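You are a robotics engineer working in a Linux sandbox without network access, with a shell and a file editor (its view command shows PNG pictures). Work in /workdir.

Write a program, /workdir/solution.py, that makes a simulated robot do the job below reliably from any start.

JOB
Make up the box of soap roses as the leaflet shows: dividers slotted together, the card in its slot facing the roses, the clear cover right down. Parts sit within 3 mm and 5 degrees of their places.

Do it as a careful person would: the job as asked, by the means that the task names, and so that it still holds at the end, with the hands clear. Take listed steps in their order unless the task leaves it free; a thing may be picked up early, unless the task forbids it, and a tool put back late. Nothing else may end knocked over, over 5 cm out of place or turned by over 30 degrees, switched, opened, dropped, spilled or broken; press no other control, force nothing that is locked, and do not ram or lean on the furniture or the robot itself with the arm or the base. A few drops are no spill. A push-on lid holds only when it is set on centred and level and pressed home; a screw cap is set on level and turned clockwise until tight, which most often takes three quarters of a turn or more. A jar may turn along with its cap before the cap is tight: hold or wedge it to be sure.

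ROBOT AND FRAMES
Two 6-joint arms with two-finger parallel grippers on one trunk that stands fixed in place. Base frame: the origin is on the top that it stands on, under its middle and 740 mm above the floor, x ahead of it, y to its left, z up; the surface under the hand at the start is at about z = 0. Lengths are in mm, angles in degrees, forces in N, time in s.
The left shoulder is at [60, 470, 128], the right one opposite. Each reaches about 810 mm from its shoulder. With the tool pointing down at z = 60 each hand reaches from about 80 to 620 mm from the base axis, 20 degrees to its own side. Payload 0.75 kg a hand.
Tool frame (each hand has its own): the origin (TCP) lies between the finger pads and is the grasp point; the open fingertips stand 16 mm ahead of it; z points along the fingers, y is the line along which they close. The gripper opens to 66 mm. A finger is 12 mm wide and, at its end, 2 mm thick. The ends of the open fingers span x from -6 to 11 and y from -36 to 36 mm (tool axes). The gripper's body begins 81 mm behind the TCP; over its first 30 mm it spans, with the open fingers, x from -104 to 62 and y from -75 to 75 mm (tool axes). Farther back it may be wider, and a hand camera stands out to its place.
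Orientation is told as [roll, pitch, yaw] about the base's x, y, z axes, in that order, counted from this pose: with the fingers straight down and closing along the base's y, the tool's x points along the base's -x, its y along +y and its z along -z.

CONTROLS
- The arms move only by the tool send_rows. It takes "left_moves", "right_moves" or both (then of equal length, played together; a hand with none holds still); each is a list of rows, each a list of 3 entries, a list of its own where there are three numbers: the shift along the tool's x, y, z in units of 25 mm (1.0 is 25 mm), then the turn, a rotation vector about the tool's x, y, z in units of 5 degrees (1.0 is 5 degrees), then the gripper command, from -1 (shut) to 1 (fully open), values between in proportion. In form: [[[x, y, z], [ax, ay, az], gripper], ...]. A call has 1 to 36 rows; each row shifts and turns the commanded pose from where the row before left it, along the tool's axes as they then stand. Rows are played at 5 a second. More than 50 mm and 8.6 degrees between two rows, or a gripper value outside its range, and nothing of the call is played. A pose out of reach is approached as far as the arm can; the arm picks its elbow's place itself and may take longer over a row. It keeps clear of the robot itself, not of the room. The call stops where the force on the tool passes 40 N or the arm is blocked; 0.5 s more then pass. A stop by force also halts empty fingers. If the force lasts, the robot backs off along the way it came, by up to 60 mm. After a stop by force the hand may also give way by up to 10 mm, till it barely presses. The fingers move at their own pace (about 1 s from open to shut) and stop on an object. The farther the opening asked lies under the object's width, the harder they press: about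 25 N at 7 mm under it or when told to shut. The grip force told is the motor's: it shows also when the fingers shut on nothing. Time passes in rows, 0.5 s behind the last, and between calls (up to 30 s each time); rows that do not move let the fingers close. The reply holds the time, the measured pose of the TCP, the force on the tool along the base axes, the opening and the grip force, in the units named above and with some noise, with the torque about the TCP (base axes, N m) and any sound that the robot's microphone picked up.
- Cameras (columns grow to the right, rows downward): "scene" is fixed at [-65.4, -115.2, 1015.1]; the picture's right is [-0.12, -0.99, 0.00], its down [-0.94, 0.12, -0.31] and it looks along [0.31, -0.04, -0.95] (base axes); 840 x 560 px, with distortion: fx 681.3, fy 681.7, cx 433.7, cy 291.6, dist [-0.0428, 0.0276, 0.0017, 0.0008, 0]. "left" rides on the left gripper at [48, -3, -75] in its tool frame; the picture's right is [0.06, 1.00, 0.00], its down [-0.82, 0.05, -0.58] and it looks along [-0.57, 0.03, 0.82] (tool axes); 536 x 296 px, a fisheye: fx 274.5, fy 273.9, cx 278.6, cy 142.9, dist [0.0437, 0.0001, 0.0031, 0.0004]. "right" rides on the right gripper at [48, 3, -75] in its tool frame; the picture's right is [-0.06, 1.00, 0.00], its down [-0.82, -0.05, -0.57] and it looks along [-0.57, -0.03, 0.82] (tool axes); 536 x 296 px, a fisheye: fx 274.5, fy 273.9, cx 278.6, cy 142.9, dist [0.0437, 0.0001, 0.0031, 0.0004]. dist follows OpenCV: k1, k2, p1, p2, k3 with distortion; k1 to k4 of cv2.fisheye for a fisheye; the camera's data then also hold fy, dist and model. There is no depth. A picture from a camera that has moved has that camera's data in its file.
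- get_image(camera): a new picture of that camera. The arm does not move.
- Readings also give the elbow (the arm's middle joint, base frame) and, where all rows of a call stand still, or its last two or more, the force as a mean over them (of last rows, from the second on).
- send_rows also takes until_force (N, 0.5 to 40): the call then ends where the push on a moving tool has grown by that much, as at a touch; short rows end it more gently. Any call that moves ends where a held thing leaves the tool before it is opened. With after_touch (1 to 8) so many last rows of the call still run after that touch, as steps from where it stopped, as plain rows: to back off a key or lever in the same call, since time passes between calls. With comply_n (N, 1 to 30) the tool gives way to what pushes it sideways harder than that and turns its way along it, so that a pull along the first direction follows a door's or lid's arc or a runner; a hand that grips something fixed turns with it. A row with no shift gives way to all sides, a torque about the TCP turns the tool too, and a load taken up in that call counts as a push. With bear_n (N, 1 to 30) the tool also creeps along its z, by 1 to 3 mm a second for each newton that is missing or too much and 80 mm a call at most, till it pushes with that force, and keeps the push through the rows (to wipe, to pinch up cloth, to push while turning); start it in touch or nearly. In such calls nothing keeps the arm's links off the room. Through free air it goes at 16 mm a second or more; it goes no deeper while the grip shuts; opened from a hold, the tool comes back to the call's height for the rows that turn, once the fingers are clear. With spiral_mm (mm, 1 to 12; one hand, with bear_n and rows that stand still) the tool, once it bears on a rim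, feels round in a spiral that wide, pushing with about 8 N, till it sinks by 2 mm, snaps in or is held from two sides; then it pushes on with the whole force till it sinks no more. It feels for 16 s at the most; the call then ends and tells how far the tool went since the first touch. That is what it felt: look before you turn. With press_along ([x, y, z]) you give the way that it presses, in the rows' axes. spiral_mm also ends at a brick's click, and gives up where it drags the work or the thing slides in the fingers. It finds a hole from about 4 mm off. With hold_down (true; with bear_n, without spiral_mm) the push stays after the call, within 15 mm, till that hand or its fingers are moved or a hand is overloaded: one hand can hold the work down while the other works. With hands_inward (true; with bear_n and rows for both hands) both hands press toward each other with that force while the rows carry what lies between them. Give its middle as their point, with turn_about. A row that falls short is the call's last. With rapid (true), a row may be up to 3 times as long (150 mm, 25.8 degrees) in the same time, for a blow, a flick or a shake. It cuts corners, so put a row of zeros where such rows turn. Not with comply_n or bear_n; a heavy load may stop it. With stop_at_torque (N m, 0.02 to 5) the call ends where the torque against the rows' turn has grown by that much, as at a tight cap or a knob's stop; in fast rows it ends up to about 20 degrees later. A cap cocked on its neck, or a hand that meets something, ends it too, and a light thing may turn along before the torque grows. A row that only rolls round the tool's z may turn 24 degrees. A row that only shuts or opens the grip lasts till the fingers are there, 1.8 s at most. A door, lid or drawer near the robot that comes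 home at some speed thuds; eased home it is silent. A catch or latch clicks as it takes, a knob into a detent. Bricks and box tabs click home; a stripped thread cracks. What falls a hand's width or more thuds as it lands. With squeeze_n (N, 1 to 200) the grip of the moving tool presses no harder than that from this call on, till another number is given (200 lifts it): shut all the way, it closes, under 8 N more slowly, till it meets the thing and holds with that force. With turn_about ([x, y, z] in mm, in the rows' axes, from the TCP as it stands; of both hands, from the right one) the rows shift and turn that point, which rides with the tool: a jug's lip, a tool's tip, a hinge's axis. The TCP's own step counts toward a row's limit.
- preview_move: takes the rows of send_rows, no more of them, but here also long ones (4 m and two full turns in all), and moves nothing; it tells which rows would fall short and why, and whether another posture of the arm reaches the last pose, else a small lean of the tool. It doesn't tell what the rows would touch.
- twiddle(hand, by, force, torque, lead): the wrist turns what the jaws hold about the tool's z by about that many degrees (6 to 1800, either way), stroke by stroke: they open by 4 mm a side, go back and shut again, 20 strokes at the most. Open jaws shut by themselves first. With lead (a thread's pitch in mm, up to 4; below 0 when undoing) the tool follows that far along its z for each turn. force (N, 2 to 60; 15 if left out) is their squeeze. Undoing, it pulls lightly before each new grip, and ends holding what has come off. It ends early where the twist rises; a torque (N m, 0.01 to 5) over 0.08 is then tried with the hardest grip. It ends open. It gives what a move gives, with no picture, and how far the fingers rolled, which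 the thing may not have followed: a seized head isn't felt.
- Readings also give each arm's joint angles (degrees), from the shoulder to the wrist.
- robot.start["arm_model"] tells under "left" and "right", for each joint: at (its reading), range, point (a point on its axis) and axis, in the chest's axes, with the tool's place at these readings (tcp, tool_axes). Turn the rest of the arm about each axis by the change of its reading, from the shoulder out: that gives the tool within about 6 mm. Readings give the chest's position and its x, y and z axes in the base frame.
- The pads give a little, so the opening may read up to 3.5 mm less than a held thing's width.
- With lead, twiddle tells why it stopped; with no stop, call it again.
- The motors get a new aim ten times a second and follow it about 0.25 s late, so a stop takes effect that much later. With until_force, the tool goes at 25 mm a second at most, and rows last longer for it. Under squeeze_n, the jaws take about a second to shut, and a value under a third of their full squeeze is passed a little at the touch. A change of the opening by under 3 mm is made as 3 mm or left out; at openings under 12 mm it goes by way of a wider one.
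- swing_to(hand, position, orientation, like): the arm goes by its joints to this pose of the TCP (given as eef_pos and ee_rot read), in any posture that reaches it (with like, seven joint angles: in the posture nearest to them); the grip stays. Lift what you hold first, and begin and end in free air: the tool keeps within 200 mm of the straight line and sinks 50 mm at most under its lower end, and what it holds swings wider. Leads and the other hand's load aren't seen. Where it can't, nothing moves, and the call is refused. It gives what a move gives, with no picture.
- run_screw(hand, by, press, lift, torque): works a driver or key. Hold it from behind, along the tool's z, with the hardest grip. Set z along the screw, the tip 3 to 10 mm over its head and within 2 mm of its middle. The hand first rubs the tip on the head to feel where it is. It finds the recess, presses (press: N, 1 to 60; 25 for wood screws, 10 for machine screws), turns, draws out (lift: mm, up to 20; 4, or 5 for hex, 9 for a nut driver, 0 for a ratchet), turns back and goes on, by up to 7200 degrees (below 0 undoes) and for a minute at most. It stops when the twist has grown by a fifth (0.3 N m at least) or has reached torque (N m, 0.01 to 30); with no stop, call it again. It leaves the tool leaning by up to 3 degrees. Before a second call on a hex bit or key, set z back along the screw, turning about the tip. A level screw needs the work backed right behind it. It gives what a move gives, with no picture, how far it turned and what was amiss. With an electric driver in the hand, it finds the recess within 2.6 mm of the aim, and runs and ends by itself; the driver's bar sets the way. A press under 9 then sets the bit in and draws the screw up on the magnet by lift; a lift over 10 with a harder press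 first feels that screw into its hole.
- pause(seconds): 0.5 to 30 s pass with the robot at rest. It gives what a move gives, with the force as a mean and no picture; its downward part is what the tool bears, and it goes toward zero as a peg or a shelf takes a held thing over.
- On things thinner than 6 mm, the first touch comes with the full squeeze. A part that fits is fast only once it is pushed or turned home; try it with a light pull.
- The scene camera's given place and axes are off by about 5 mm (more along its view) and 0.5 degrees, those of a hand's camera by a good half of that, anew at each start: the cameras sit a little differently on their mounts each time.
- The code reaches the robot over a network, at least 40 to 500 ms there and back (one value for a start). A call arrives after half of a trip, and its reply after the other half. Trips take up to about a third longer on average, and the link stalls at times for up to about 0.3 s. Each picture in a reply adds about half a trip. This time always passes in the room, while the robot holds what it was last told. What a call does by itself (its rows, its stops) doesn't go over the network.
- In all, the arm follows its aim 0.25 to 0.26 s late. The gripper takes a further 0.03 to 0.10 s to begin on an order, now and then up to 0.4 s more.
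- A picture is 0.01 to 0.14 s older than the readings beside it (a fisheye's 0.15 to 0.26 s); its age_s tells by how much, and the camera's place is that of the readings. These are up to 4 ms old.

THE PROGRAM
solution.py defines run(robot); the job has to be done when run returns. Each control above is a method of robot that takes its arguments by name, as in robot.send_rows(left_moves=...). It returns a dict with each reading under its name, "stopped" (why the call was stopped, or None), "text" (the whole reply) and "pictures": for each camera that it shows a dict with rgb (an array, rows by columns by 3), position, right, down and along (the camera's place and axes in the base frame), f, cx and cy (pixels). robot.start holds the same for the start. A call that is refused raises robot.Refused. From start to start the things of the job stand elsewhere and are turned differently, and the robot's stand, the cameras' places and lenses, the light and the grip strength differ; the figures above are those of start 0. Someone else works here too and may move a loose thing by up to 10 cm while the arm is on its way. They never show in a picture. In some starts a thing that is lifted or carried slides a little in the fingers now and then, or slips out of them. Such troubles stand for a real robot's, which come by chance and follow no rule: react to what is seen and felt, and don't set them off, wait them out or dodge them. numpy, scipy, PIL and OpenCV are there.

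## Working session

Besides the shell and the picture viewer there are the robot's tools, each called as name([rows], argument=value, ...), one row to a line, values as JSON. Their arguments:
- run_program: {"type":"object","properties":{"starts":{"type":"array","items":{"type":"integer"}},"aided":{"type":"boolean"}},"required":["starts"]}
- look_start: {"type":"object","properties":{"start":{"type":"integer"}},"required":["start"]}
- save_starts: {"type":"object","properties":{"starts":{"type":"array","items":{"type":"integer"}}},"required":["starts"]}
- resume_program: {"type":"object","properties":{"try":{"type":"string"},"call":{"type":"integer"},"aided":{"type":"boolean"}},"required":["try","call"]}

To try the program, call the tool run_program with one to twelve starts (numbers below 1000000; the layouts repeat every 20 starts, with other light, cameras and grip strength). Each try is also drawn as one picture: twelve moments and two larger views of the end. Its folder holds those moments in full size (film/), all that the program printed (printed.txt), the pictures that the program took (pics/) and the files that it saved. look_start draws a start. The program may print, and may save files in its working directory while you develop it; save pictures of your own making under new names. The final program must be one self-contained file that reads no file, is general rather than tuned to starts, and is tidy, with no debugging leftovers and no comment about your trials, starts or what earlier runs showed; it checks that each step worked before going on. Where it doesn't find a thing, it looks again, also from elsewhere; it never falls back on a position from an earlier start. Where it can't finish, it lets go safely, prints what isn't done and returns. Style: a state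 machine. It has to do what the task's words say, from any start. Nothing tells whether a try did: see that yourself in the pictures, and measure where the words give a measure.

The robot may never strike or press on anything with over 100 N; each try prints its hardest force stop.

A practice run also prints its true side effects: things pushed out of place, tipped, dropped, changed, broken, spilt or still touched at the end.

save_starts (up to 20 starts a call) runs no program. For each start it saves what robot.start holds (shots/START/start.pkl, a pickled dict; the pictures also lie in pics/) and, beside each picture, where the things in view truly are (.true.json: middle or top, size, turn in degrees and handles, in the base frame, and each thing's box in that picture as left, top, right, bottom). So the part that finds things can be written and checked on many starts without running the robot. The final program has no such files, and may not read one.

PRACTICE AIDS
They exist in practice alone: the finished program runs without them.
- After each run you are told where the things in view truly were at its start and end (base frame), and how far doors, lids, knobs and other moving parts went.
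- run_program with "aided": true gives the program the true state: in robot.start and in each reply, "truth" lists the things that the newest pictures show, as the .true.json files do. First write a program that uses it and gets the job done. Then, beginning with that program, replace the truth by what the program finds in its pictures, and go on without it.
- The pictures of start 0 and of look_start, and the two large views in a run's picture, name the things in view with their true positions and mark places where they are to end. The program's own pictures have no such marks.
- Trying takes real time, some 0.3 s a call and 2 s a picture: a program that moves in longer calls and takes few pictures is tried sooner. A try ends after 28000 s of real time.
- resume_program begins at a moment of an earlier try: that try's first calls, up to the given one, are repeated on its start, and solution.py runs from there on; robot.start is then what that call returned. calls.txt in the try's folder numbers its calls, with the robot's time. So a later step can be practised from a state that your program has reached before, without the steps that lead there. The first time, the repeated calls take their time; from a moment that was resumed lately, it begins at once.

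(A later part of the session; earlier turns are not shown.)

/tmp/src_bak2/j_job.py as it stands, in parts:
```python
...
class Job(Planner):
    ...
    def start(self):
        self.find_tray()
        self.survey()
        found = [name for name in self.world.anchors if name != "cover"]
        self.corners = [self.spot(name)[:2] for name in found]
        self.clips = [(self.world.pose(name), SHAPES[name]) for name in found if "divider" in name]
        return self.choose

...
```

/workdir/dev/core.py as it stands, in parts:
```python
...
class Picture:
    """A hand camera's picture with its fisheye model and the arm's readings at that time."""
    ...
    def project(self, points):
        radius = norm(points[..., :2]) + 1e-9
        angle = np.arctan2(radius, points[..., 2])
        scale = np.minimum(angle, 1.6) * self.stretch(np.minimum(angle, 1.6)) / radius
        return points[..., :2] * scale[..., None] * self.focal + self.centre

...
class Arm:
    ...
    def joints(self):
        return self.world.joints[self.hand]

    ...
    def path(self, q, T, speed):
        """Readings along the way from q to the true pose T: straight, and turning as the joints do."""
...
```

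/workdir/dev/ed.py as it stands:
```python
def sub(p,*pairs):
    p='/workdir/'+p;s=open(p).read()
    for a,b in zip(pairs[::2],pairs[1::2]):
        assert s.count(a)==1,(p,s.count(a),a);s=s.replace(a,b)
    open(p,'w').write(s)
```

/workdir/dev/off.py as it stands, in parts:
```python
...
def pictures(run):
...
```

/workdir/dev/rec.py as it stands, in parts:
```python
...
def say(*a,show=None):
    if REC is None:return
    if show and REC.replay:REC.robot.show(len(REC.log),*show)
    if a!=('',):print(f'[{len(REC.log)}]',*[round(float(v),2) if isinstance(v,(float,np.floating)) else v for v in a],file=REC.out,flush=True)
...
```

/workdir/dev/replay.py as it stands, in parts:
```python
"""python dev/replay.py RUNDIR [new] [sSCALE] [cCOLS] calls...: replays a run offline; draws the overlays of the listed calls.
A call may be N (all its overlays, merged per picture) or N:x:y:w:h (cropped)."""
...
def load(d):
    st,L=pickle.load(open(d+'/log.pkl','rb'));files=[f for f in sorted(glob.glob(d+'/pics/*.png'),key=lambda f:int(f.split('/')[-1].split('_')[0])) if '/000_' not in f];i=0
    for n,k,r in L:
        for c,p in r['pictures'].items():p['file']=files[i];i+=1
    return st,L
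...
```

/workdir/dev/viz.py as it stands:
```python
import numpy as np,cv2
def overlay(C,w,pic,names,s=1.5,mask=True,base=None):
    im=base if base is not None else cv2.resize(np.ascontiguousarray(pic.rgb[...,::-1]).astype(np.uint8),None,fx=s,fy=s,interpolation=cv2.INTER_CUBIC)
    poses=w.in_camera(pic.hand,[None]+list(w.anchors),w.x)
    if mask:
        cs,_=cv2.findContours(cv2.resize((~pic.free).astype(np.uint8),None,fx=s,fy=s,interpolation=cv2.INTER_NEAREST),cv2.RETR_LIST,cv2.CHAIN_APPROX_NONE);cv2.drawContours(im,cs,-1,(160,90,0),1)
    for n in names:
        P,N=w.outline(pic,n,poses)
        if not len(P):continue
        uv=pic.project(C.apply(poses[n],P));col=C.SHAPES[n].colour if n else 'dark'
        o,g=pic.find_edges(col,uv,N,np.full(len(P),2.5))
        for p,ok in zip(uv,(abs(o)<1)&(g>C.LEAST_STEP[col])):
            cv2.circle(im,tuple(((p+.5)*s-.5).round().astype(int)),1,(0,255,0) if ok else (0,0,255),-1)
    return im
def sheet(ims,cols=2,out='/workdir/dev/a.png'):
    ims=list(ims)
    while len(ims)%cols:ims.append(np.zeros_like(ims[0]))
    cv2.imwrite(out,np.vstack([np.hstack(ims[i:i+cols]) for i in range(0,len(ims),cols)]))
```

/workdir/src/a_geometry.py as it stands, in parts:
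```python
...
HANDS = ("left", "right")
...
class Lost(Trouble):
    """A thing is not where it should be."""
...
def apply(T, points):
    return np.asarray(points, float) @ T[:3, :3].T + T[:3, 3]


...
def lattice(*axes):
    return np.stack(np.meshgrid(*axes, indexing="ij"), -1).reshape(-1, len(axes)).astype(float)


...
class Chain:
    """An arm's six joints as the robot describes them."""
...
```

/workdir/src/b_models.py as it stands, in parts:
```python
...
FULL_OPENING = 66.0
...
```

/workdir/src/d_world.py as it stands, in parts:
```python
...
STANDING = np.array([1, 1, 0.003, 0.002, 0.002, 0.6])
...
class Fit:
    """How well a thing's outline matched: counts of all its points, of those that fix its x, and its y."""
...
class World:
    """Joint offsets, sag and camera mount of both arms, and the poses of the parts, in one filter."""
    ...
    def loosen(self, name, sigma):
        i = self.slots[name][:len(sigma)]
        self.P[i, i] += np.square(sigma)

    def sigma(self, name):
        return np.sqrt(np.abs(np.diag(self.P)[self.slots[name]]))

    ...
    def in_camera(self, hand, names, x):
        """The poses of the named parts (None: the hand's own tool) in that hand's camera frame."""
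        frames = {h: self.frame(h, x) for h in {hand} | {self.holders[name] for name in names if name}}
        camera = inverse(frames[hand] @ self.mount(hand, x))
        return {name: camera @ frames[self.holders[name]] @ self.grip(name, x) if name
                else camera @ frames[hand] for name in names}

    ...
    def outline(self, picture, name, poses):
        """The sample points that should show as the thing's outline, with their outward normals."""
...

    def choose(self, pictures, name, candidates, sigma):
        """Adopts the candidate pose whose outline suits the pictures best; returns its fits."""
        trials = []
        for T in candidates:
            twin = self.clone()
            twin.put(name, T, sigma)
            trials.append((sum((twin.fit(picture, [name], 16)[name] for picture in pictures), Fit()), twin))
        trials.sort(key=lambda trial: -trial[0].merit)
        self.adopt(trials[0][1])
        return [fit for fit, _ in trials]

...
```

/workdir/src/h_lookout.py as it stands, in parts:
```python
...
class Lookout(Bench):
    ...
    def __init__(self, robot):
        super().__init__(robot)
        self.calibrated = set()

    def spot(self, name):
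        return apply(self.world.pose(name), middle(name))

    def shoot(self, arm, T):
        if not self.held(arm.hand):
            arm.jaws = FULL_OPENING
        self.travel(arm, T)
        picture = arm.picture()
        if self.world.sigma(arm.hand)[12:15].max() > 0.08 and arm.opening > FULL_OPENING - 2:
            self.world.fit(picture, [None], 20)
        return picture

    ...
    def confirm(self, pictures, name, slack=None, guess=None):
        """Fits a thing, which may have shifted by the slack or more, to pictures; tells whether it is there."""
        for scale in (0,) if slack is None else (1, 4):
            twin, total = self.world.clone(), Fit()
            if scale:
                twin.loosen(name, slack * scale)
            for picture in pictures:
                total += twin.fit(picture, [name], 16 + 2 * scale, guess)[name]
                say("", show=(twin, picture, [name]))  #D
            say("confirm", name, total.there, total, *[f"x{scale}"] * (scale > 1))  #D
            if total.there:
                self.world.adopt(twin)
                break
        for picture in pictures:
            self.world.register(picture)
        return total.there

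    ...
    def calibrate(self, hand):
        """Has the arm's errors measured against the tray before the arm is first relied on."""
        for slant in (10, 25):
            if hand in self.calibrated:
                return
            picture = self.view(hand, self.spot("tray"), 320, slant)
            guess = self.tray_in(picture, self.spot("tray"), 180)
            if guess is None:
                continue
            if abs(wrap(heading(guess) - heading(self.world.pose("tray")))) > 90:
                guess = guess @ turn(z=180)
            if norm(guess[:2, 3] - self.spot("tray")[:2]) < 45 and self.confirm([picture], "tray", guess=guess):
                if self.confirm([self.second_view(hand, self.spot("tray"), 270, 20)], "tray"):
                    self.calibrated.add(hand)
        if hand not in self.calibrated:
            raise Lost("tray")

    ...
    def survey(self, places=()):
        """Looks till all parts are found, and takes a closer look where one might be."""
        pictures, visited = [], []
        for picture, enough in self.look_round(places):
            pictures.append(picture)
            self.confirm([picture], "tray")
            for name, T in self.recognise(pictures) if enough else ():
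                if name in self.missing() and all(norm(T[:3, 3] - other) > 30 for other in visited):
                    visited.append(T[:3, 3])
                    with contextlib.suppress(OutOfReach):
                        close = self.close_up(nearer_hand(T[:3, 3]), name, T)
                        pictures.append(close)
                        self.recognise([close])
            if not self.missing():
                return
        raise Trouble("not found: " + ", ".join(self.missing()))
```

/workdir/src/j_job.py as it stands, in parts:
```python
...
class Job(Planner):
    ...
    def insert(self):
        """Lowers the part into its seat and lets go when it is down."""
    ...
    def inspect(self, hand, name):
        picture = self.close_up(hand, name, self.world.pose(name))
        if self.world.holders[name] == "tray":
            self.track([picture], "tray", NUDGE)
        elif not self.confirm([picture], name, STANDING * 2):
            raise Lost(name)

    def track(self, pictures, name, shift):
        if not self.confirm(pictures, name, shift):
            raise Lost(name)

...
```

View /workdir/dev/a.png

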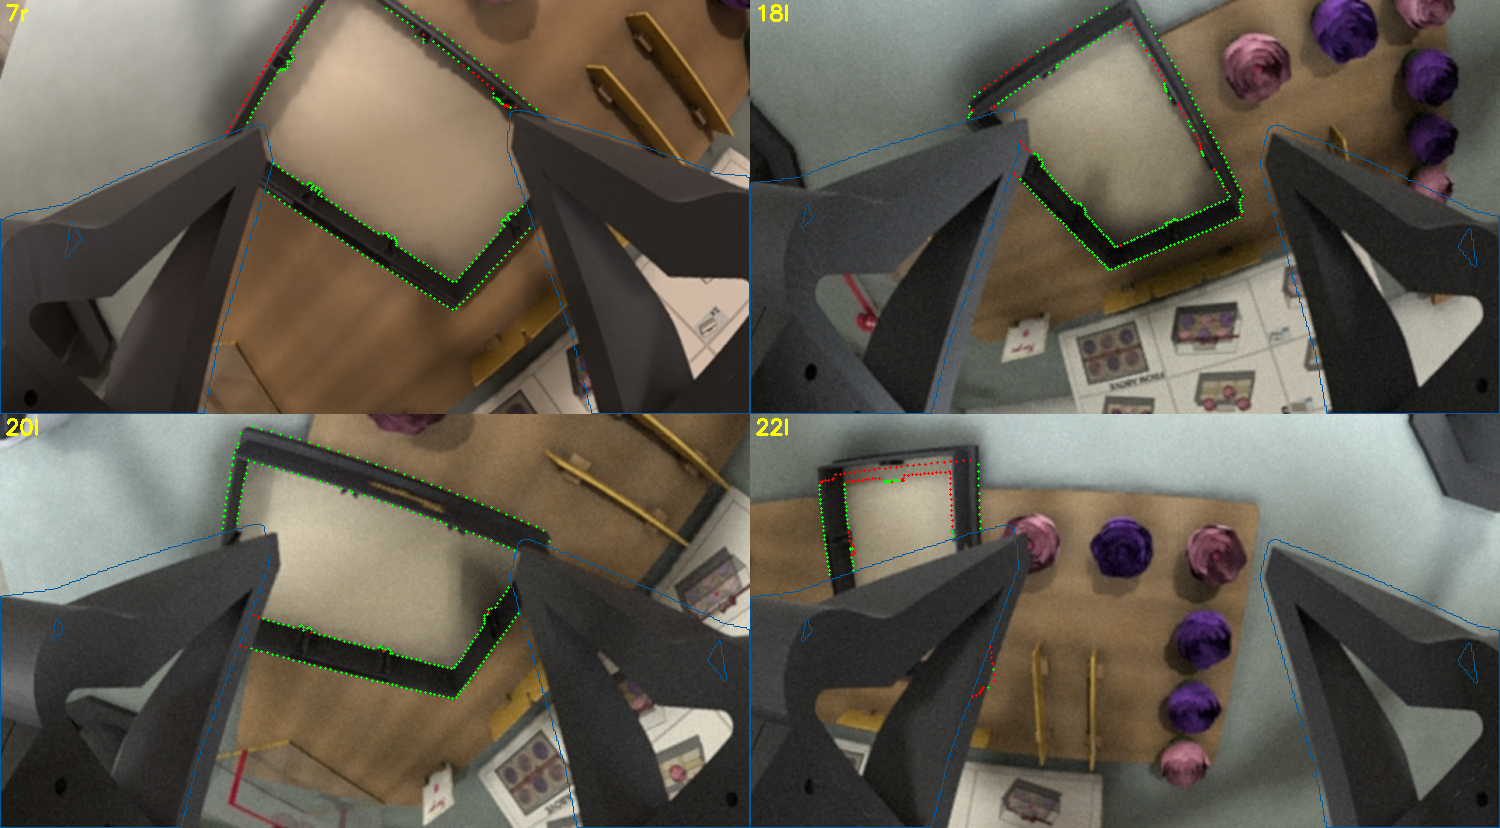

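```bash
cd /workdir; export OMP_NUM_THREADS=1 OPENBLAS_NUM_THREADS=1; python - <<'E'
import sys;sys.path.insert(0,'dev')
from ed import sub
sub('src/d_world.py','''    def choose(self, pictures''','''    def find_mount(self, pictures):
        """Finds how a camera sits on its hand by where the open fingers show in its first pictures."""
        hand, scores = pictures[0].hand, 0
        shifts = lattice(*[np.arange(-half, half + 0.1, 0.6) for half in (7.2, 6, 10.8)])
        poses = self.in_camera(hand, [None], self.x)
        for picture in pictures:
            points, normals = self.outline(picture, None, poses)
            pixels = picture.project(apply(poses[None], points) - shifts[:, None]).astype(np.float32)
            logs = np.log(cv2.GaussianBlur(picture.rgb[..., 0], (0, 0), 1) + 10)
            outer, inner = (cv2.remap(logs, pixels + np.float32(side * normals), None, cv2.INTER_LINEAR,
                                      borderMode=cv2.BORDER_REPLICATE) for side in (2, -2))
            scores = scores + np.clip(outer - inner, -0.5, 0.5).sum(1)
        place = self.slots[hand][12:15]
        self.x[place], self.P[place, place] = shifts[scores.argmax()], 0.7 ** 2
        return sum((self.fit(picture, [None], 6)[None] for picture in pictures), Fit())

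    def choose(self, pictures''')
sub('src/h_lookout.py','''        self.calibrated = set()
''','''        self.calibrated = set()
        self.first_pictures = {hand: Picture(robot.start["pictures"][hand], hand, arm.joints, arm.opening)
                               for hand, arm in self.arms.items()}
''','''        if self.world.sigma(arm.hand)[12:15].max() > 0.08 and arm.opening > FULL_OPENING - 2:
            self.world.fit(picture, [None], 20)
''','''        if arm.hand in self.first_pictures:
            fit = self.world.find_mount([self.first_pictures.pop(arm.hand), picture])
            say("mount", arm.hand, fit, self.world.x[self.world.slots[arm.hand][12:18]])  #D
        elif self.world.sigma(arm.hand)[12:15].max() > 0.08 and arm.opening > FULL_OPENING - 2:
            self.world.fit(picture, [None], 6)
''','''                twin.loosen(name, slack * scale)
            for picture in pictures:
''','''                twin.loosen(name, slack * scale)
            for picture in pictures:
                twin.loosen(picture.hand, np.full(6, 0.25 * (scale > 1)))
''','''            self.confirm([picture], "tray")
''','''            self.confirm([picture], "tray", STANDING * 0.1)
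''','270, 20)], "tray"):','270, 20)], "tray", STANDING * 0.1):')
sub('src/j_job.py','''        elif not self.confirm([picture], name, STANDING * 2):
            raise Lost(name)
''','''        self.track([picture], name, STANDING * 2)
''')
sub('dev/replay.py',"""    for n,k,r in L:
        for c,p in r['pictures'].items():p['file']""","""    for c,p in st['pictures'].items():p['rgb']=cv2.imread(f'{d}/pics/000_{c}.png')[...,::-1]
    for n,k,r in L:
        for c,p in r['pictures'].items():p['file']""")
E
python dev/build.py rec.py; python - <<'E'
import sys;sys.path.insert(0,'dev')
from off import *
import pickle,glob,time
for run in ('016_start10','016_start16','016_start3','016_start0','015_start3','011_start1'):
    st,ch,P=pictures(run)
    for h in HANDS:
        ps=[p for p in P.values() if p.hand==h and p.opening>64][:3];out=[]
        s=pickle.load(open(f"shots/{run.split('start')[1]}/start.pkl",'rb'))
        p0=Picture(s['pictures'][h],h,World(ch).joints[h],st[h+'_gripper_width'])
        for p in ps:
            w=World(ch);t=time.time();f=w.find_mount([p]);out.append((str(f).split()[0],w.x[w.slots[h][12:15]].round(1).tolist()))
        print(run,h,out,round(time.time()-t,2))
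for i in range(20):
    s=pickle.load(open(f"shots/{i}/start.pkl",'rb'));ch={h:Chain(s,h) for h in HANDS};w=World(ch)
    print(i,[(str(w.find_mount([Picture(s['pictures'][h],h,w.joints[h],s[h+'_gripper_width'])])).split()[0],w.x[w.slots[h][12:15]].round(1).tolist()) for h in HANDS],end=';')
E
```

```text
016_start10 left [('74/89', [-1.9, -0.3, -3.3]), ('69/89', [-1.8, -0.5, -3.1]), ('78/89', [-1.9, -0.2, -3.3])] 0.21
016_start10 right [('74/87', [0.2, -0.5, -0.8]), ('81/87', [0.2, -0.4, -0.8]), ('69/87', [0.2, -0.5, -0.7])] 0.22
016_start16 left [('53/83', [0.5, -3.6, 9.7]), ('58/89', [-2.0, 0.3, -1.3]), ('70/89', [-1.8, 0.5, -1.4])] 0.24
016_start16 right [('77/87', [1.1, 0.9, 2.5]), ('64/87', [1.1, 0.8, 2.6]), ('64/87', [1.2, 0.8, 2.6])] 0.18
016_start3 left [('76/90', [0.5, 2.2, -0.8]), ('74/90', [0.5, 2.5, -1.0]), ('79/90', [0.5, 2.4, -1.0])] 0.2
016_start3 right [('83/90', [1.4, 0.4, -6.2]), ('72/90', [1.4, 0.4, -6.2]), ('72/90', [1.5, 0.1, -5.8])] 0.19
016_start0 left [('78/87', [-2.2, -2.9, 0.6]), ('72/87', [-2.1, -2.7, 0.5]), ('80/87', [-2.2, -2.8, 0.5])] 0.21
016_start0 right [('68/89', [-2.9, 1.7, -0.2]), ('74/89', [-3.0, 1.5, -0.0]), ('75/89', [-2.9, 1.6, -0.2])] 0.2
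015_start3 left [('75/90', [0.6, 2.2, -0.8]), ('74/90', [0.5, 2.4, -1.0]), ('81/90', [0.6, 2.4, -1.0])] 0.2
015_start3 right [('84/90', [1.4, 0.4, -6.2]), ('73/90', [1.4, 0.4, -6.2]), ('71/90', [1.5, 0.1, -5.8])] 0.21
011_start1 left [('70/87', [-2.9, -0.3, 3.6]), ('64/87', [-2.9, -0.1, 3.5]), ('70/87', [-2.8, -0.3, 3.6])] 0.2
011_start1 right [('80/89', [-2.5, 1.4, 0.4]), ('73/89', [-2.3, 1.3, 0.4]), ('75/89', [-2.3, 1.4, 0.3])] 0.18
0 [('87/87', [-2.2, -2.7, 0.4]), ('72/89', [-3.0, 1.6, -0.0])];1 [('74/87', [-2.9, -0.1, 3.5]), ('79/89', [-2.3, 1.4, 0.4])];2 [('82/87', [-1.4, -0.4, 2.4]), ('73/89', [-4.1, 3.4, 3.8])];3 [('82/90', [0.5, 2.4, -0.9]), ('84/90', [1.4, 0.4, -6.2])];4 [('73/89', [0.9, -1.6, -4.7]), ('72/90', [3.9, 2.5, -0.6])];5 [('79/87', [0.6, -2.7, 0.0]), ('79/89', [-2.3, 0.5, -1.1])];6 [('86/87', [1.8, 1.3, 4.2]), ('76/89', [-1.2, 4.2, 7.1])];7 [('70/89', [-0.3, 0.0, -2.6]), ('70/87', [0.1, 0.8, 1.2])];8 [('87/89', [0.2, 1.6, 2.7]), ('79/87', [-1.6, -2.5, 0.2])];9 [('78/89', [1.3, 0.1, -4.1]), ('68/90', [-2.6, 2.8, -2.4])];10 [('73/89', [-1.7, -0.2, -3.4]), ('72/87', [0.2, -0.4, -0.9])];11 [('85/87', [-0.4, 1.8, 7.9]), ('76/86', [3.9, -3.4, 0.8])];12 [('87/87', [-1.7, -1.8, -0.1]), ('79/87', [3.1, 0.6, 2.2])];13 [('84/90', [3.4, 0.5, -5.6]), ('73/87', [-0.5, 0.9, 2.9])];14 [('82/90', [-1.5, 0.3, -5.9]), ('75/89', [-2.1, 0.2, -5.6])];15 [('79/90', [1.6, 2.1, -4.8]), ('71/90', [-0.1, 1.4, -4.6])];16 [('75/89', [-1.9, 0.4, -1.3]), ('59/87', [1.2, 1.0, 2.3])];17 [('83/85', [2.7, -1.7, 4.2]), ('74/87', [2.1, 0.0, 0.1])];18 [('79/89', [1.4, -0.4, -0.6]), ('63/90', [-0.5, 0.8, -5.1])];19 [('83/87', [0.2, -1.4, -0.6]), ('82/89', [1.5, 0.1, -4.1])];
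```

```bash
cd /workdir; export OMP_NUM_THREADS=1 OPENBLAS_NUM_THREADS=1; python dev/replay.py 016_start16 new 25 2>&1 | cut -c1-100| sed 's/search //;s/confirm //' | tr '\n' ';'
```

```text
[0] == search;[3] mount right 136/174 58/79 78/95 [ 1.21  0.93  2.48  0.06 -0.16 -0.06];[3] tray 0.95 [273. -85.   0.];[5] tray 1.32 [276. -82.   0.];[7] tray 688/774 245/299 443/475 | 521/769 204/302 317/467 [ 279.97  -76.86 -178.37];[9] tray True 307/309 138/140 169/169;[11] tray True 184/196 78/81 106/115;[13] tray None 0/0 0/0 0/0;[13] tray None 0/0 0/0 0/0 x4;[15] tray True 228/256 116/137 112/119;[18] mount left 121/178 44/78 77/100 [-1.96  0.45 -1.28  0.04 -0.01  0.12];[18] tray 1.13 [266.07 -75.06   3.  ];[18] tray True 258/283 116/125 142/158;[20] tray True 261/263 109/110 152/153;[22] tray True 159/166 75/81 84/85;[24] tray True 177/191 56/66 121/125;[24] cover 1.0 [ 310.58 -423.79  144.51] [ 4. -2.];[24] long divider 0.99 [454.52 -96.75  90.87] [5. 2.];[24] short divider 1 1.0 [404.15 101.63   1.33] [2. 2.];[24] short divider 2 0.98 [404.6   51.11   0.42] [2. 1.];[24] card 0.95 [ 457.22 -313.85  -93.38] [4. 0.];[24] pink rose 1 0.96 [251.94  49.56   0.59] [4. 2.];[24] pink rose 2 0.96 [248.34 190.99  -0.31] [2. 3.];[24] pink rose 3 0.92 [455.55 195.54  -3.85] [6. 5.];[24] purple rose 1 1.0 [249.54 121.07   0.43] [3. 3.];[24] purple rose 2 0.99 [316.73 192.78   0.44] [1. 4.];[24] purple rose 3 0.94 [385.44 194.49   0.36] [1. 4.];[25] real 8.38 cpu 8.72;
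```

run_program(starts=[0,3,10,16,8,5], aided=true)

```text
start 0: the program ran to its end; ended at 886 s after 484 calls; force stops 0; side effects: none; picture: runs/017_start0/film.png
truly, at the start (base frame, mm): gift tray middle [296.0, -169.0, 27.0], turned -91.0 degrees; long divider middle [443.0, -170.0, 23.0], turned -91.0 degrees; short divider middle [400.0, -20.0, 23.0], turned -1.0 degrees; short divider middle [401.0, 30.0, 23.0], turned -1.0 degrees; pink soap rose middle [245.0, -18.0, 30.0], turned -91.0 degrees; purple soap rose middle [246.0, 52.0, 29.0], turned -41.0 degrees; pink soap rose middle [247.0, 122.0, 30.0], turned 9.0 degrees; purple soap rose middle [317.0, 121.0, 29.0], turned 59.0 degrees; pink soap rose middle [452.0, 119.0, 30.0], turned 109.0 degrees; purple soap rose middle [385.0, 120.0, 29.0], turned 159.0 degrees; message card middle [440.0, -385.0, 38.0], turned -91.0 degrees; clear cover middle [304.0, -504.0, 52.0], turned -13.0 degrees; soap rose board middle [338.0, -169.0, 9.0], turned -91.0 degrees; soap rose leaflet middle [598.0, -96.0, 133.0], turned -91.0 degrees; kraft stock box middle [688.0, 204.0, 23.0], turned -88.0 degrees
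truly, at the end (base frame, mm): gift tray middle [300.0, -170.0, 27.0], turned -90.0 degrees; long divider middle [298.0, -170.0, 33.0], turned -90.0 degrees; short divider middle [297.0, -139.0, 33.0], turned 0.0 degrees; short divider middle [297.0, -202.0, 33.0], turned 0.0 degrees; pink soap rose middle [266.0, -171.0, 40.0], turned 38.0 degrees; purple soap rose middle [264.0, -231.0, 39.0], turned 62.0 degrees; pink soap rose middle [330.0, -234.0, 40.0], turned 83.0 degrees; purple soap rose middle [327.0, -169.0, 39.0], turned -46.0 degrees; pink soap rose middle [330.0, -107.0, 40.0], turned 60.0 degrees; purple soap rose middle [265.0, -107.0, 39.0], turned 114.0 degrees; message card middle [366.0, -169.0, 48.0], turned -90.0 degrees; clear cover middle [301.0, -171.0, 62.0], turned -90.0 degrees; soap rose board middle [338.0, -169.0, 9.0], turned -91.0 degrees
The box is made up.

start 3: the program ran to its end; ended at 541 s after 296 calls; force stops 0; side effects: none; picture: runs/017_start3/film.png
truly, at the start (base frame, mm): gift tray middle [278.0, -33.0, 27.0], turned -98.0 degrees; long divider middle [424.0, -53.0, 23.0], turned -98.0 degrees; short divider middle [400.0, 101.0, 23.0], turned -8.0 degrees; short divider middle [407.0, 151.0, 23.0], turned -8.0 degrees; pink soap rose middle [247.0, 123.0, 30.0], turned -98.0 degrees; purple soap rose middle [256.0, 192.0, 29.0], turned -48.0 degrees; pink soap rose middle [266.0, 262.0, 30.0], turned 2.0 degrees; purple soap rose middle [336.0, 252.0, 29.0], turned 52.0 degrees; pink soap rose middle [469.0, 233.0, 30.0], turned 102.0 degrees; purple soap rose middle [403.0, 242.0, 29.0], turned 152.0 degrees; message card middle [393.0, -266.0, 38.0], turned -98.0 degrees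; clear cover middle [240.0, -287.0, 52.0], turned 78.0 degrees; soap rose board middle [320.0, -39.0, 9.0], turned -98.0 degrees; soap rose leaflet middle [620.0, -38.0, 133.0], turned -88.0 degrees; kraft stock box middle [688.0, 304.0, 23.0], turned -88.0 degrees; kraft stock box middle [688.0, 396.0, 23.0], turned -94.0 degrees
truly, at the end (base frame, mm): gift tray middle [282.0, -28.0, 27.0], turned -98.0 degrees; long divider middle [279.0, -27.0, 33.0], turned -98.0 degrees; short divider middle [283.0, 4.0, 33.0], turned -8.0 degrees; short divider middle [275.0, -58.0, 33.0], turned 172.0 degrees; pink soap rose middle [247.0, 123.0, 30.0], turned -98.0 degrees; purple soap rose middle [256.0, 192.0, 29.0], turned -48.0 degrees; pink soap rose middle [321.0, 30.0, 40.0], turned -53.0 degrees; purple soap rose middle [335.0, 252.0, 29.0], turned 52.0 degrees; pink soap rose middle [246.0, -20.0, 40.0], turned 142.0 degrees; purple soap rose middle [403.0, 242.0, 29.0], turned 152.0 degrees; message card middle [344.0, -37.0, 48.0], turned -98.0 degrees; clear cover middle [240.0, -287.0, 52.0], turned 78.0 degrees
Not done: pink rose 1, pink rose 3, purple rose 1, purple rose 2, purple rose 3, cover (no hand can bring the pink rose 3 to its seat).

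start 10: the program ran to its end; ended at 1544 s after 749 calls; force stops 0; side effects: none; picture: runs/017_start10/film.png
truly, at the start (base frame, mm): gift tray middle [272.0, -123.0, 27.0], turned -19.0 degrees; long divider middle [447.0, -75.0, 23.0], turned -90.0 degrees; short divider middle [402.0, 75.0, 23.0], turned 0.0 degrees; short divider middle [402.0, 125.0, 23.0], turned 0.0 degrees; pink soap rose middle [247.0, 75.0, 30.0], turned -90.0 degrees; purple soap rose middle [247.0, 145.0, 29.0], turned -40.0 degrees; pink soap rose middle [247.0, 215.0, 30.0], turned 10.0 degrees; purple soap rose middle [317.0, 215.0, 29.0], turned 60.0 degrees; pink soap rose middle [452.0, 215.0, 30.0], turned 110.0 degrees; purple soap rose middle [385.0, 215.0, 29.0], turned 160.0 degrees; message card middle [446.0, -290.0, 38.0], turned -90.0 degrees; clear cover middle [298.0, -361.0, 52.0], turned -177.0 degrees; soap rose board middle [342.0, -75.0, 9.0], turned -90.0 degrees; soap rose leaflet middle [611.0, -36.0, 133.0], turned -89.0 degrees
truly, at the end (base frame, mm): gift tray middle [275.0, -119.0, 27.0], turned -18.0 degrees; long divider middle [274.0, -122.0, 33.0], turned -18.0 degrees; short divider middle [244.0, -112.0, 33.0], turned -108.0 degrees; short divider middle [304.0, -132.0, 33.0], turned -108.0 degrees; pink soap rose middle [264.0, -153.0, 40.0], turned 162.0 degrees; purple soap rose middle [284.0, -90.0, 39.0], turned -121.0 degrees; pink soap rose middle [226.0, -71.0, 40.0], turned -53.0 degrees; purple soap rose middle [205.0, -132.0, 39.0], turned -92.0 degrees; pink soap rose middle [344.0, -111.0, 40.0], turned 41.0 degrees; purple soap rose middle [322.0, -173.0, 39.0], turned 98.0 degrees; message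 card middle [295.0, -57.0, 48.0], turned -18.0 degrees; clear cover middle [276.0, -119.0, 62.0], turned 162.0 degrees; soap rose board middle [342.0, -75.0, 9.0], turned -90.0 degrees
Not done: cover (the cover is not where it should be).

start 16: the program ran to its end; ended at 1114 s after 540 calls; force stops 0; side effects: none; picture: runs/017_start16/film.png
truly, at the start (base frame, mm): gift tray middle [277.0, -76.0, 27.0], turned -178.0 degrees; long divider middle [450.0, -99.0, 23.0], turned -89.0 degrees; short divider middle [403.0, 50.0, 23.0], turned 1.0 degrees; short divider middle [402.0, 100.0, 23.0], turned 1.0 degrees; pink soap rose middle [248.0, 48.0, 30.0], turned -89.0 degrees; purple soap rose middle [247.0, 118.0, 29.0], turned -39.0 degrees; pink soap rose middle [246.0, 188.0, 30.0], turned 11.0 degrees; purple soap rose middle [316.0, 189.0, 29.0], turned 61.0 degrees; pink soap rose middle [450.0, 191.0, 30.0], turned 111.0 degrees; purple soap rose middle [384.0, 190.0, 29.0], turned 161.0 degrees; message card middle [453.0, -314.0, 38.0], turned -89.0 degrees; clear cover middle [307.0, -422.0, 51.0], turned -37.0 degrees; soap rose board middle [345.0, -101.0, 9.0], turned -89.0 degrees; soap rose leaflet middle [603.0, -96.0, 133.0], turned -88.0 degrees; kraft stock box middle [688.0, 254.0, 23.0], turned -88.0 degrees; kraft stock box middle [688.0, 346.0, 23.0], turned -94.0 degrees
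truly, at the end (base frame, mm): gift tray middle [282.0, -85.0, 27.0], turned -178.0 degrees; long divider middle [282.0, -83.0, 33.0], turned -178.0 degrees; short divider middle [251.0, -83.0, 33.0], turned -88.0 degrees; short divider middle [314.0, -81.0, 33.0], turned -88.0 degrees; pink soap rose middle [346.0, -112.0, 40.0], turned 10.0 degrees; purple soap rose middle [281.0, -113.0, 39.0], turned -122.0 degrees; pink soap rose middle [282.0, -50.0, 40.0], turned -30.0 degrees; purple soap rose middle [344.0, -49.0, 39.0], turned 18.0 degrees; pink soap rose middle [222.0, -116.0, 40.0], turned 67.0 degrees; purple soap rose middle [219.0, -54.0, 39.0], turned -60.0 degrees; message card middle [286.0, -150.0, 48.0], turned -179.0 degrees; clear cover middle [307.0, -422.0, 51.0], turned -37.0 degrees; soap rose board middle [345.0, -100.0, 9.0], turned -89.0 degrees
Not done: cover (the cover is not where it should be).

start 8: the program ran to its end; ended at 1079 s after 477 calls; force stops 0; side effects: none; picture: runs/017_start8/film.png
truly, at the start (base frame, mm): gift tray middle [222.0, -41.0, 27.0], turned -171.0 degrees; long divider middle [396.0, -44.0, 23.0], turned -91.0 degrees; short divider middle [353.0, 107.0, 23.0], turned -1.0 degrees; short divider middle [354.0, 157.0, 23.0], turned -1.0 degrees; pink soap rose middle [198.0, 109.0, 30.0], turned -91.0 degrees; purple soap rose middle [199.0, 179.0, 29.0], turned -41.0 degrees; pink soap rose middle [201.0, 249.0, 30.0], turned 9.0 degrees; purple soap rose middle [271.0, 248.0, 29.0], turned 59.0 degrees; pink soap rose middle [406.0, 246.0, 30.0], turned 109.0 degrees; purple soap rose middle [339.0, 247.0, 29.0], turned 159.0 degrees; message card middle [392.0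, -258.0, 38.0], turned -91.0 degrees; clear cover middle [208.0, -290.0, 52.0], turned -5.0 degrees; soap rose board middle [291.0, -42.0, 9.0], turned -91.0 degrees; soap rose leaflet middle [560.0, -80.0, 133.0], turned -92.0 degrees; kraft stock box middle [638.0, 396.0, 23.0], turned -94.0 degrees; kraft stock box middle [638.0, 304.0, 23.0], turned -88.0 degrees
truly, at the end (base frame, mm): gift tray middle [225.0, -38.0, 27.0], turned -172.0 degrees; long divider middle [225.0, -35.0, 33.0], turned -171.0 degrees; short divider middle [256.0, -30.0, 33.0], turned -82.0 degrees; short divider middle [193.0, -40.0, 33.0], turned -82.0 degrees; pink soap rose middle [292.0, -56.0, 40.0], turned -22.0 degrees; purple soap rose middle [199.0, 179.0, 29.0], turned -41.0 degrees; pink soap rose middle [222.0, -3.0, 40.0], turned -117.0 degrees; purple soap rose middle [159.0, -14.0, 39.0], turned 21.0 degrees; pink soap rose middle [170.0, -77.0, 40.0], turned 73.0 degrees; purple soap rose middle [282.0, 5.0, 39.0], turned -141.0 degrees; message card middle [236.0, -102.0, 48.0], turned -173.0 degrees; clear cover middle [208.0, -290.0, 52.0], turned -5.0 degrees
Not done: purple rose 1, purple rose 3, cover (no hand can bring the purple rose 3 to its seat).

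start 5: the program ran to its end; ended at 807 s after 418 calls; force stops 0; side effects: none; picture: runs/017_start5/film.png
truly, at the start (base frame, mm): gift tray middle [305.0, -169.0, 27.0], turned -90.0 degrees; long divider middle [452.0, -170.0, 23.0], turned -90.0 degrees; short divider middle [407.0, -20.0, 23.0], turned 0.0 degrees; short divider middle [407.0, 30.0, 23.0], turned 0.0 degrees; pink soap rose middle [252.0, -19.0, 30.0], turned -90.0 degrees; purple soap rose middle [253.0, 51.0, 29.0], turned -40.0 degrees; pink soap rose middle [253.0, 121.0, 30.0], turned 10.0 degrees; purple soap rose middle [323.0, 121.0, 29.0], turned 60.0 degrees; pink soap rose middle [458.0, 120.0, 30.0], turned 110.0 degrees; purple soap rose middle [391.0, 120.0, 29.0], turned 160.0 degrees; message card middle [449.0, -385.0, 38.0], turned -90.0 degrees; clear cover middle [314.0, -458.0, 52.0], turned -178.0 degrees; soap rose board middle [347.0, -170.0, 9.0], turned -90.0 degrees; soap rose leaflet middle [600.0, -178.0, 133.0], turned -90.0 degrees; kraft stock box middle [688.0, 204.0, 23.0], turned -88.0 degrees; kraft stock box middle [688.0, 296.0, 23.0], turned -94.0 degrees
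truly, at the end (base frame, mm): gift tray middle [306.0, -169.0, 27.0], turned -90.0 degrees; long divider middle [304.0, -169.0, 33.0], turned 90.0 degrees; short divider middle [303.0, -137.0, 33.0], turned 180.0 degrees; short divider middle [303.0, -200.0, 33.0], turned 0.0 degrees; pink soap rose middle [273.0, -168.0, 40.0], turned 45.0 degrees; purple soap rose middle [272.0, -231.0, 39.0], turned -10.0 degrees; pink soap rose middle [336.0, -232.0, 40.0], turned 86.0 degrees; purple soap rose middle [334.0, -169.0, 39.0], turned 44.0 degrees; pink soap rose middle [337.0, -106.0, 40.0], turned 150.0 degrees; purple soap rose middle [271.0, -104.0, 39.0], turned 113.0 degrees; message card middle [370.0, -169.0, 48.0], turned -90.0 degrees; clear cover middle [314.0, -459.0, 52.0], turned -178.0 degrees; soap rose board middle [347.0, -170.0, 9.0], turned -90.0 degrees
Not done: purple rose 1, cover (no hand can bring the purple rose 1 to its seat).
```

```bash
cd /workdir; for s in 0 3 5 8 10 16; do echo "--- $s"; grep -E '!!|STOP|sound|hear|False|x4|real|relay at|plan inf' runs/017_start$s/debug.txt | grep -v "None.*x4" | sed 's/confirm //; s/long divider/L/g; s/short divider /S/g; s/pink rose /P/g; s/purple rose /V/g; s/is not where it should be/lost/; s/  */ /g' | cut -c1-90 | tr '\n' ';' | cut -c1-2200; echo; done
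```

```text
--- 0
[144] card False 15/31 0/3 15/28;[231] plan 3.97 P2 [-63. 29.] left [ 0. 0. 22. 0. 0. 0.] False;[244] relay at [261.06 -19.03 9. ];[484] real 2021.09 cpu 71.13;

--- 3
[292] P3 False 33/60 18/29 15/31;[292] P3 True 48/60 25/29 23/31 x4;[292] plan inf P3 [ 0. -35.] left [ 0. 0. 22. 0. 0. 0.] True;[292] !! no hand can bring the P3 to its seat;[293] plan inf P3 [ 0. -35.] left [ 0. 0. 22. 0. 0. 0.] True;[293] !! no hand can bring the P3 to its seat;[294] plan inf P3 [ 0. -35.] left [ 0. 0. 22. 0. 0. 0.] True;[294] !! no hand can bring the P3 to its seat;[295] plan inf P3 [ 0. -35.] left [ 0. 0. 22. 0. 0. 0.] True;[295] !! no hand can bring the P3 to its seat;[295] plan inf P3 [ 0. -35.] left [ 0. 0. 22. 0. 0. 0.] True;[295] !! no hand can bring the P3 to its seat;[295] plan inf P3 [ 0. -35.] left [ 0. 0. 22. 0. 0. 0.] True;[295] !! no hand can bring the P3 to its seat;[295] plan inf P3 [ 0. -35.] left [ 0. 0. 22. 0. 0. 0.] True;[295] !! no hand can bring the P3 to its seat;[296] real 1243.59 cpu 47.19;

--- 5
[241] plan 4.52 P2 [-63. 29.] left [ 0. 0. 22. 0. 0. 0.] False;[254] relay at [235.97 -18.83 8.99];[415] plan inf V1 [ 0. 29.] left [ 0. 0. 22. 0. 0. 0.] True;[415] !! no hand can bring the V1 to its seat;[416] plan inf V1 [ 0. 29.] left [ 0. 0. 22. 0. 0. 0.] True;[416] !! no hand can bring the V1 to its seat;[417] plan inf V1 [ 0. 29.] left [ 0. 0. 22. 0. 0. 0.] True;[417] !! no hand can bring the V1 to its seat;[417] plan inf V1 [ 0. 29.] left [ 0. 0. 22. 0. 0. 0.] True;[417] !! no hand can bring the V1 to its seat;[417] plan inf V1 [ 0. 29.] left [ 0. 0. 22. 0. 0. 0.] True;[417] !! no hand can bring the V1 to its seat;[417] plan inf V1 [ 0. 29.] left [ 0. 0. 22. 0. 0. 0.] True;[417] !! no hand can bring the V1 to its seat;[417] plan inf V1 [ 0. 29.]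 left [ 0. 0. 22. 0. 0. 0.] True;[417] !! no hand can bring the V1 to its seat;[418] real 1795.2 cpu 67.76;

--- 8
[166] card False 22/47 0/3 22/44;[306] tray False 39/72 17/35 22/37;[306] tray False 38/72 16/35 22/37 x4;[306] !! the tray lost;[316] tray False 39/74 18/36 21/38;[316] tray False 39/74 18/36 21/38 x4;[316] !! the tray lost;[377] !! the left hand has no free way to [159. -16. 99.];[474] !! the V3 does not sit in its place;[475] plan inf V3 [ 63. -35.] left [ 0. 0. 22. 0. 0. 0.] True;[475] !! no hand can bring the V3 to its seat;[476] plan inf V3 [ 63. -35.] left [ 0. 0. 22. 0. 0. 0.] True;[476] !! no hand can bring the V3 to its seat;[476] plan inf V3 [ 63. -35.] left [ 0. 0. 22. 0. 0. 0.] True;[476] !! no hand can bring the V3 to its seat;[476] plan inf V3 [ 63. -35.] left [ 0. 0. 22. 0. 0. 0.] True;[476] !! no hand can bring the V3 to its seat;[476] plan inf V3 [ 63. -35.] left [ 0. 0. 22. 0. 0. 0.] True;[476] !! no hand can bring the V3 to its seat;[477] real 2268.33 cpu 78.77;

--- 10
[291] plan 3.79 P3 [63. 29.] left [ 0. 0. 22. 0. 0. 0.] False;[303] relay at [259.91 13.43 9. ];[440] !! the P3 does not sit in its place;[468] !! the P3 does not sit in its place;[496] plan 3.7 V3 [ 63. -35.] left [ 0. 0. 22. 0. 0. 0.] False;[508] relay at [269.91 13.49 9. ];[542] plan 3.86 V2 [-63. -35.] left [ 0. 0. 22. 0. 0. 0.] False;[558] relay at [269.91 13.49 9. ];[601] V1 False 0/60 0/36 0/24;[601] V1 False 0/60 0/36 0/24 x4;[601] !! the V1 lost;[607] plan 6.65 V1 [ 0. 29.] left [ 0. 0. 22. 0. 0. 0.] False;[619] relay at [239.85 23.32 9. ];[709] tray False 78/237 47/87 31/150;[709] tray True 141/239 42/87 99/152 x4;[712] cover False 73/144 31/46 42/98;[712] cover False 73/144 31/46 42/98 x4;[712] !! the cover lost;[714] tray False 79/254 46/116 33/138;[714] tray False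 86/253 47/115 39/138 x4;[718] cover False 34/134 10/41 24/93;[718] cover False 34/133 10/40 24/93 x4;[718] !! the cover lost;[720] tray False 96/290 55/154 41/136;[720] tray False 103/300 57/162 46/138 x4;[724] cover False 39/136 16/42 23/94;[724] cover False 38/134 16/41 22/93 x4;[724] !! the cover lost;[726] tray False 90/298 58/165 32/133;[726] tray False 92/297 68/163 24/134 x4;[730] cover False 43/134 15/42 28/92;[730] cover False 43/134 16/41 27/93 x4;[730] !! the cover lost;[732] tray False 104/303 59/165 45/138;[732] tray False 97/303 61/165 36/138 x4;[736] cover False 37/135 16/42 21/93;[736] cover False 29/119 7/27 22/92 x4;[736] !! the cover lost;[738] tray False 90/297 55/162 35/135;[738] tray False 92/294 69/161 23/133 x4;[742] cover False 40/135 17/42 23/93;[742] cover False 39/134 17/42 22/92 x4;[742] !! the cover lost;[744] tray False 97/301 64/166 33/135;[744] tray False 107/300 74/166 33/134 x4;[748] cover False 34/120 7/27 27/93;[748] cover False 43/133 16/40 27/93 x4;[748] !! the cover lost;[749] real 2996.57 cpu 102.68;

--- 16
[98] !! the S2 has caught on an edge;[186] card False 19/37 0/3 19/34;[277] plan 4.02 P3 [63. 29.] left [ 0. 0. 22. 0. 0. 0.] False;[288] relay at [231.56 38.55 9.01];[472] cover False 0/45 0/5 0/40;[472] cover False 14/45 0/5 14/40 x4;[472] !! the cover lost;[483] cover False 0/45 0/5 0/40;[483] cover False 14/45 0/5 14/40 x4;[483] !! the cover lost;[494] cover False 0/45 0/5 0/40;[494] cover False 0/45 0/5 0/40 x4;[494] !! the cover lost;[505] cover False 0/45 0/5 0/40;[505] cover False 0/45 0/5 0/40 x4;[505] !! the cover lost;[516] cover False 0/45 0/5 0/40;[516] cover False 14/45 0/5 14/40 x4;[516] !! the cover lost;[527] cover False 0/45 0/5 0/40;[527] cover False 33/66 0/5 33/61 x4;[527] !! the cover lost;[538] cover False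 0/45 0/5 0/40;[538] cover False 0/45 0/5 0/40 x4;[538] !! the cover lost;[540] real 2223.83 cpu 76.96;
```

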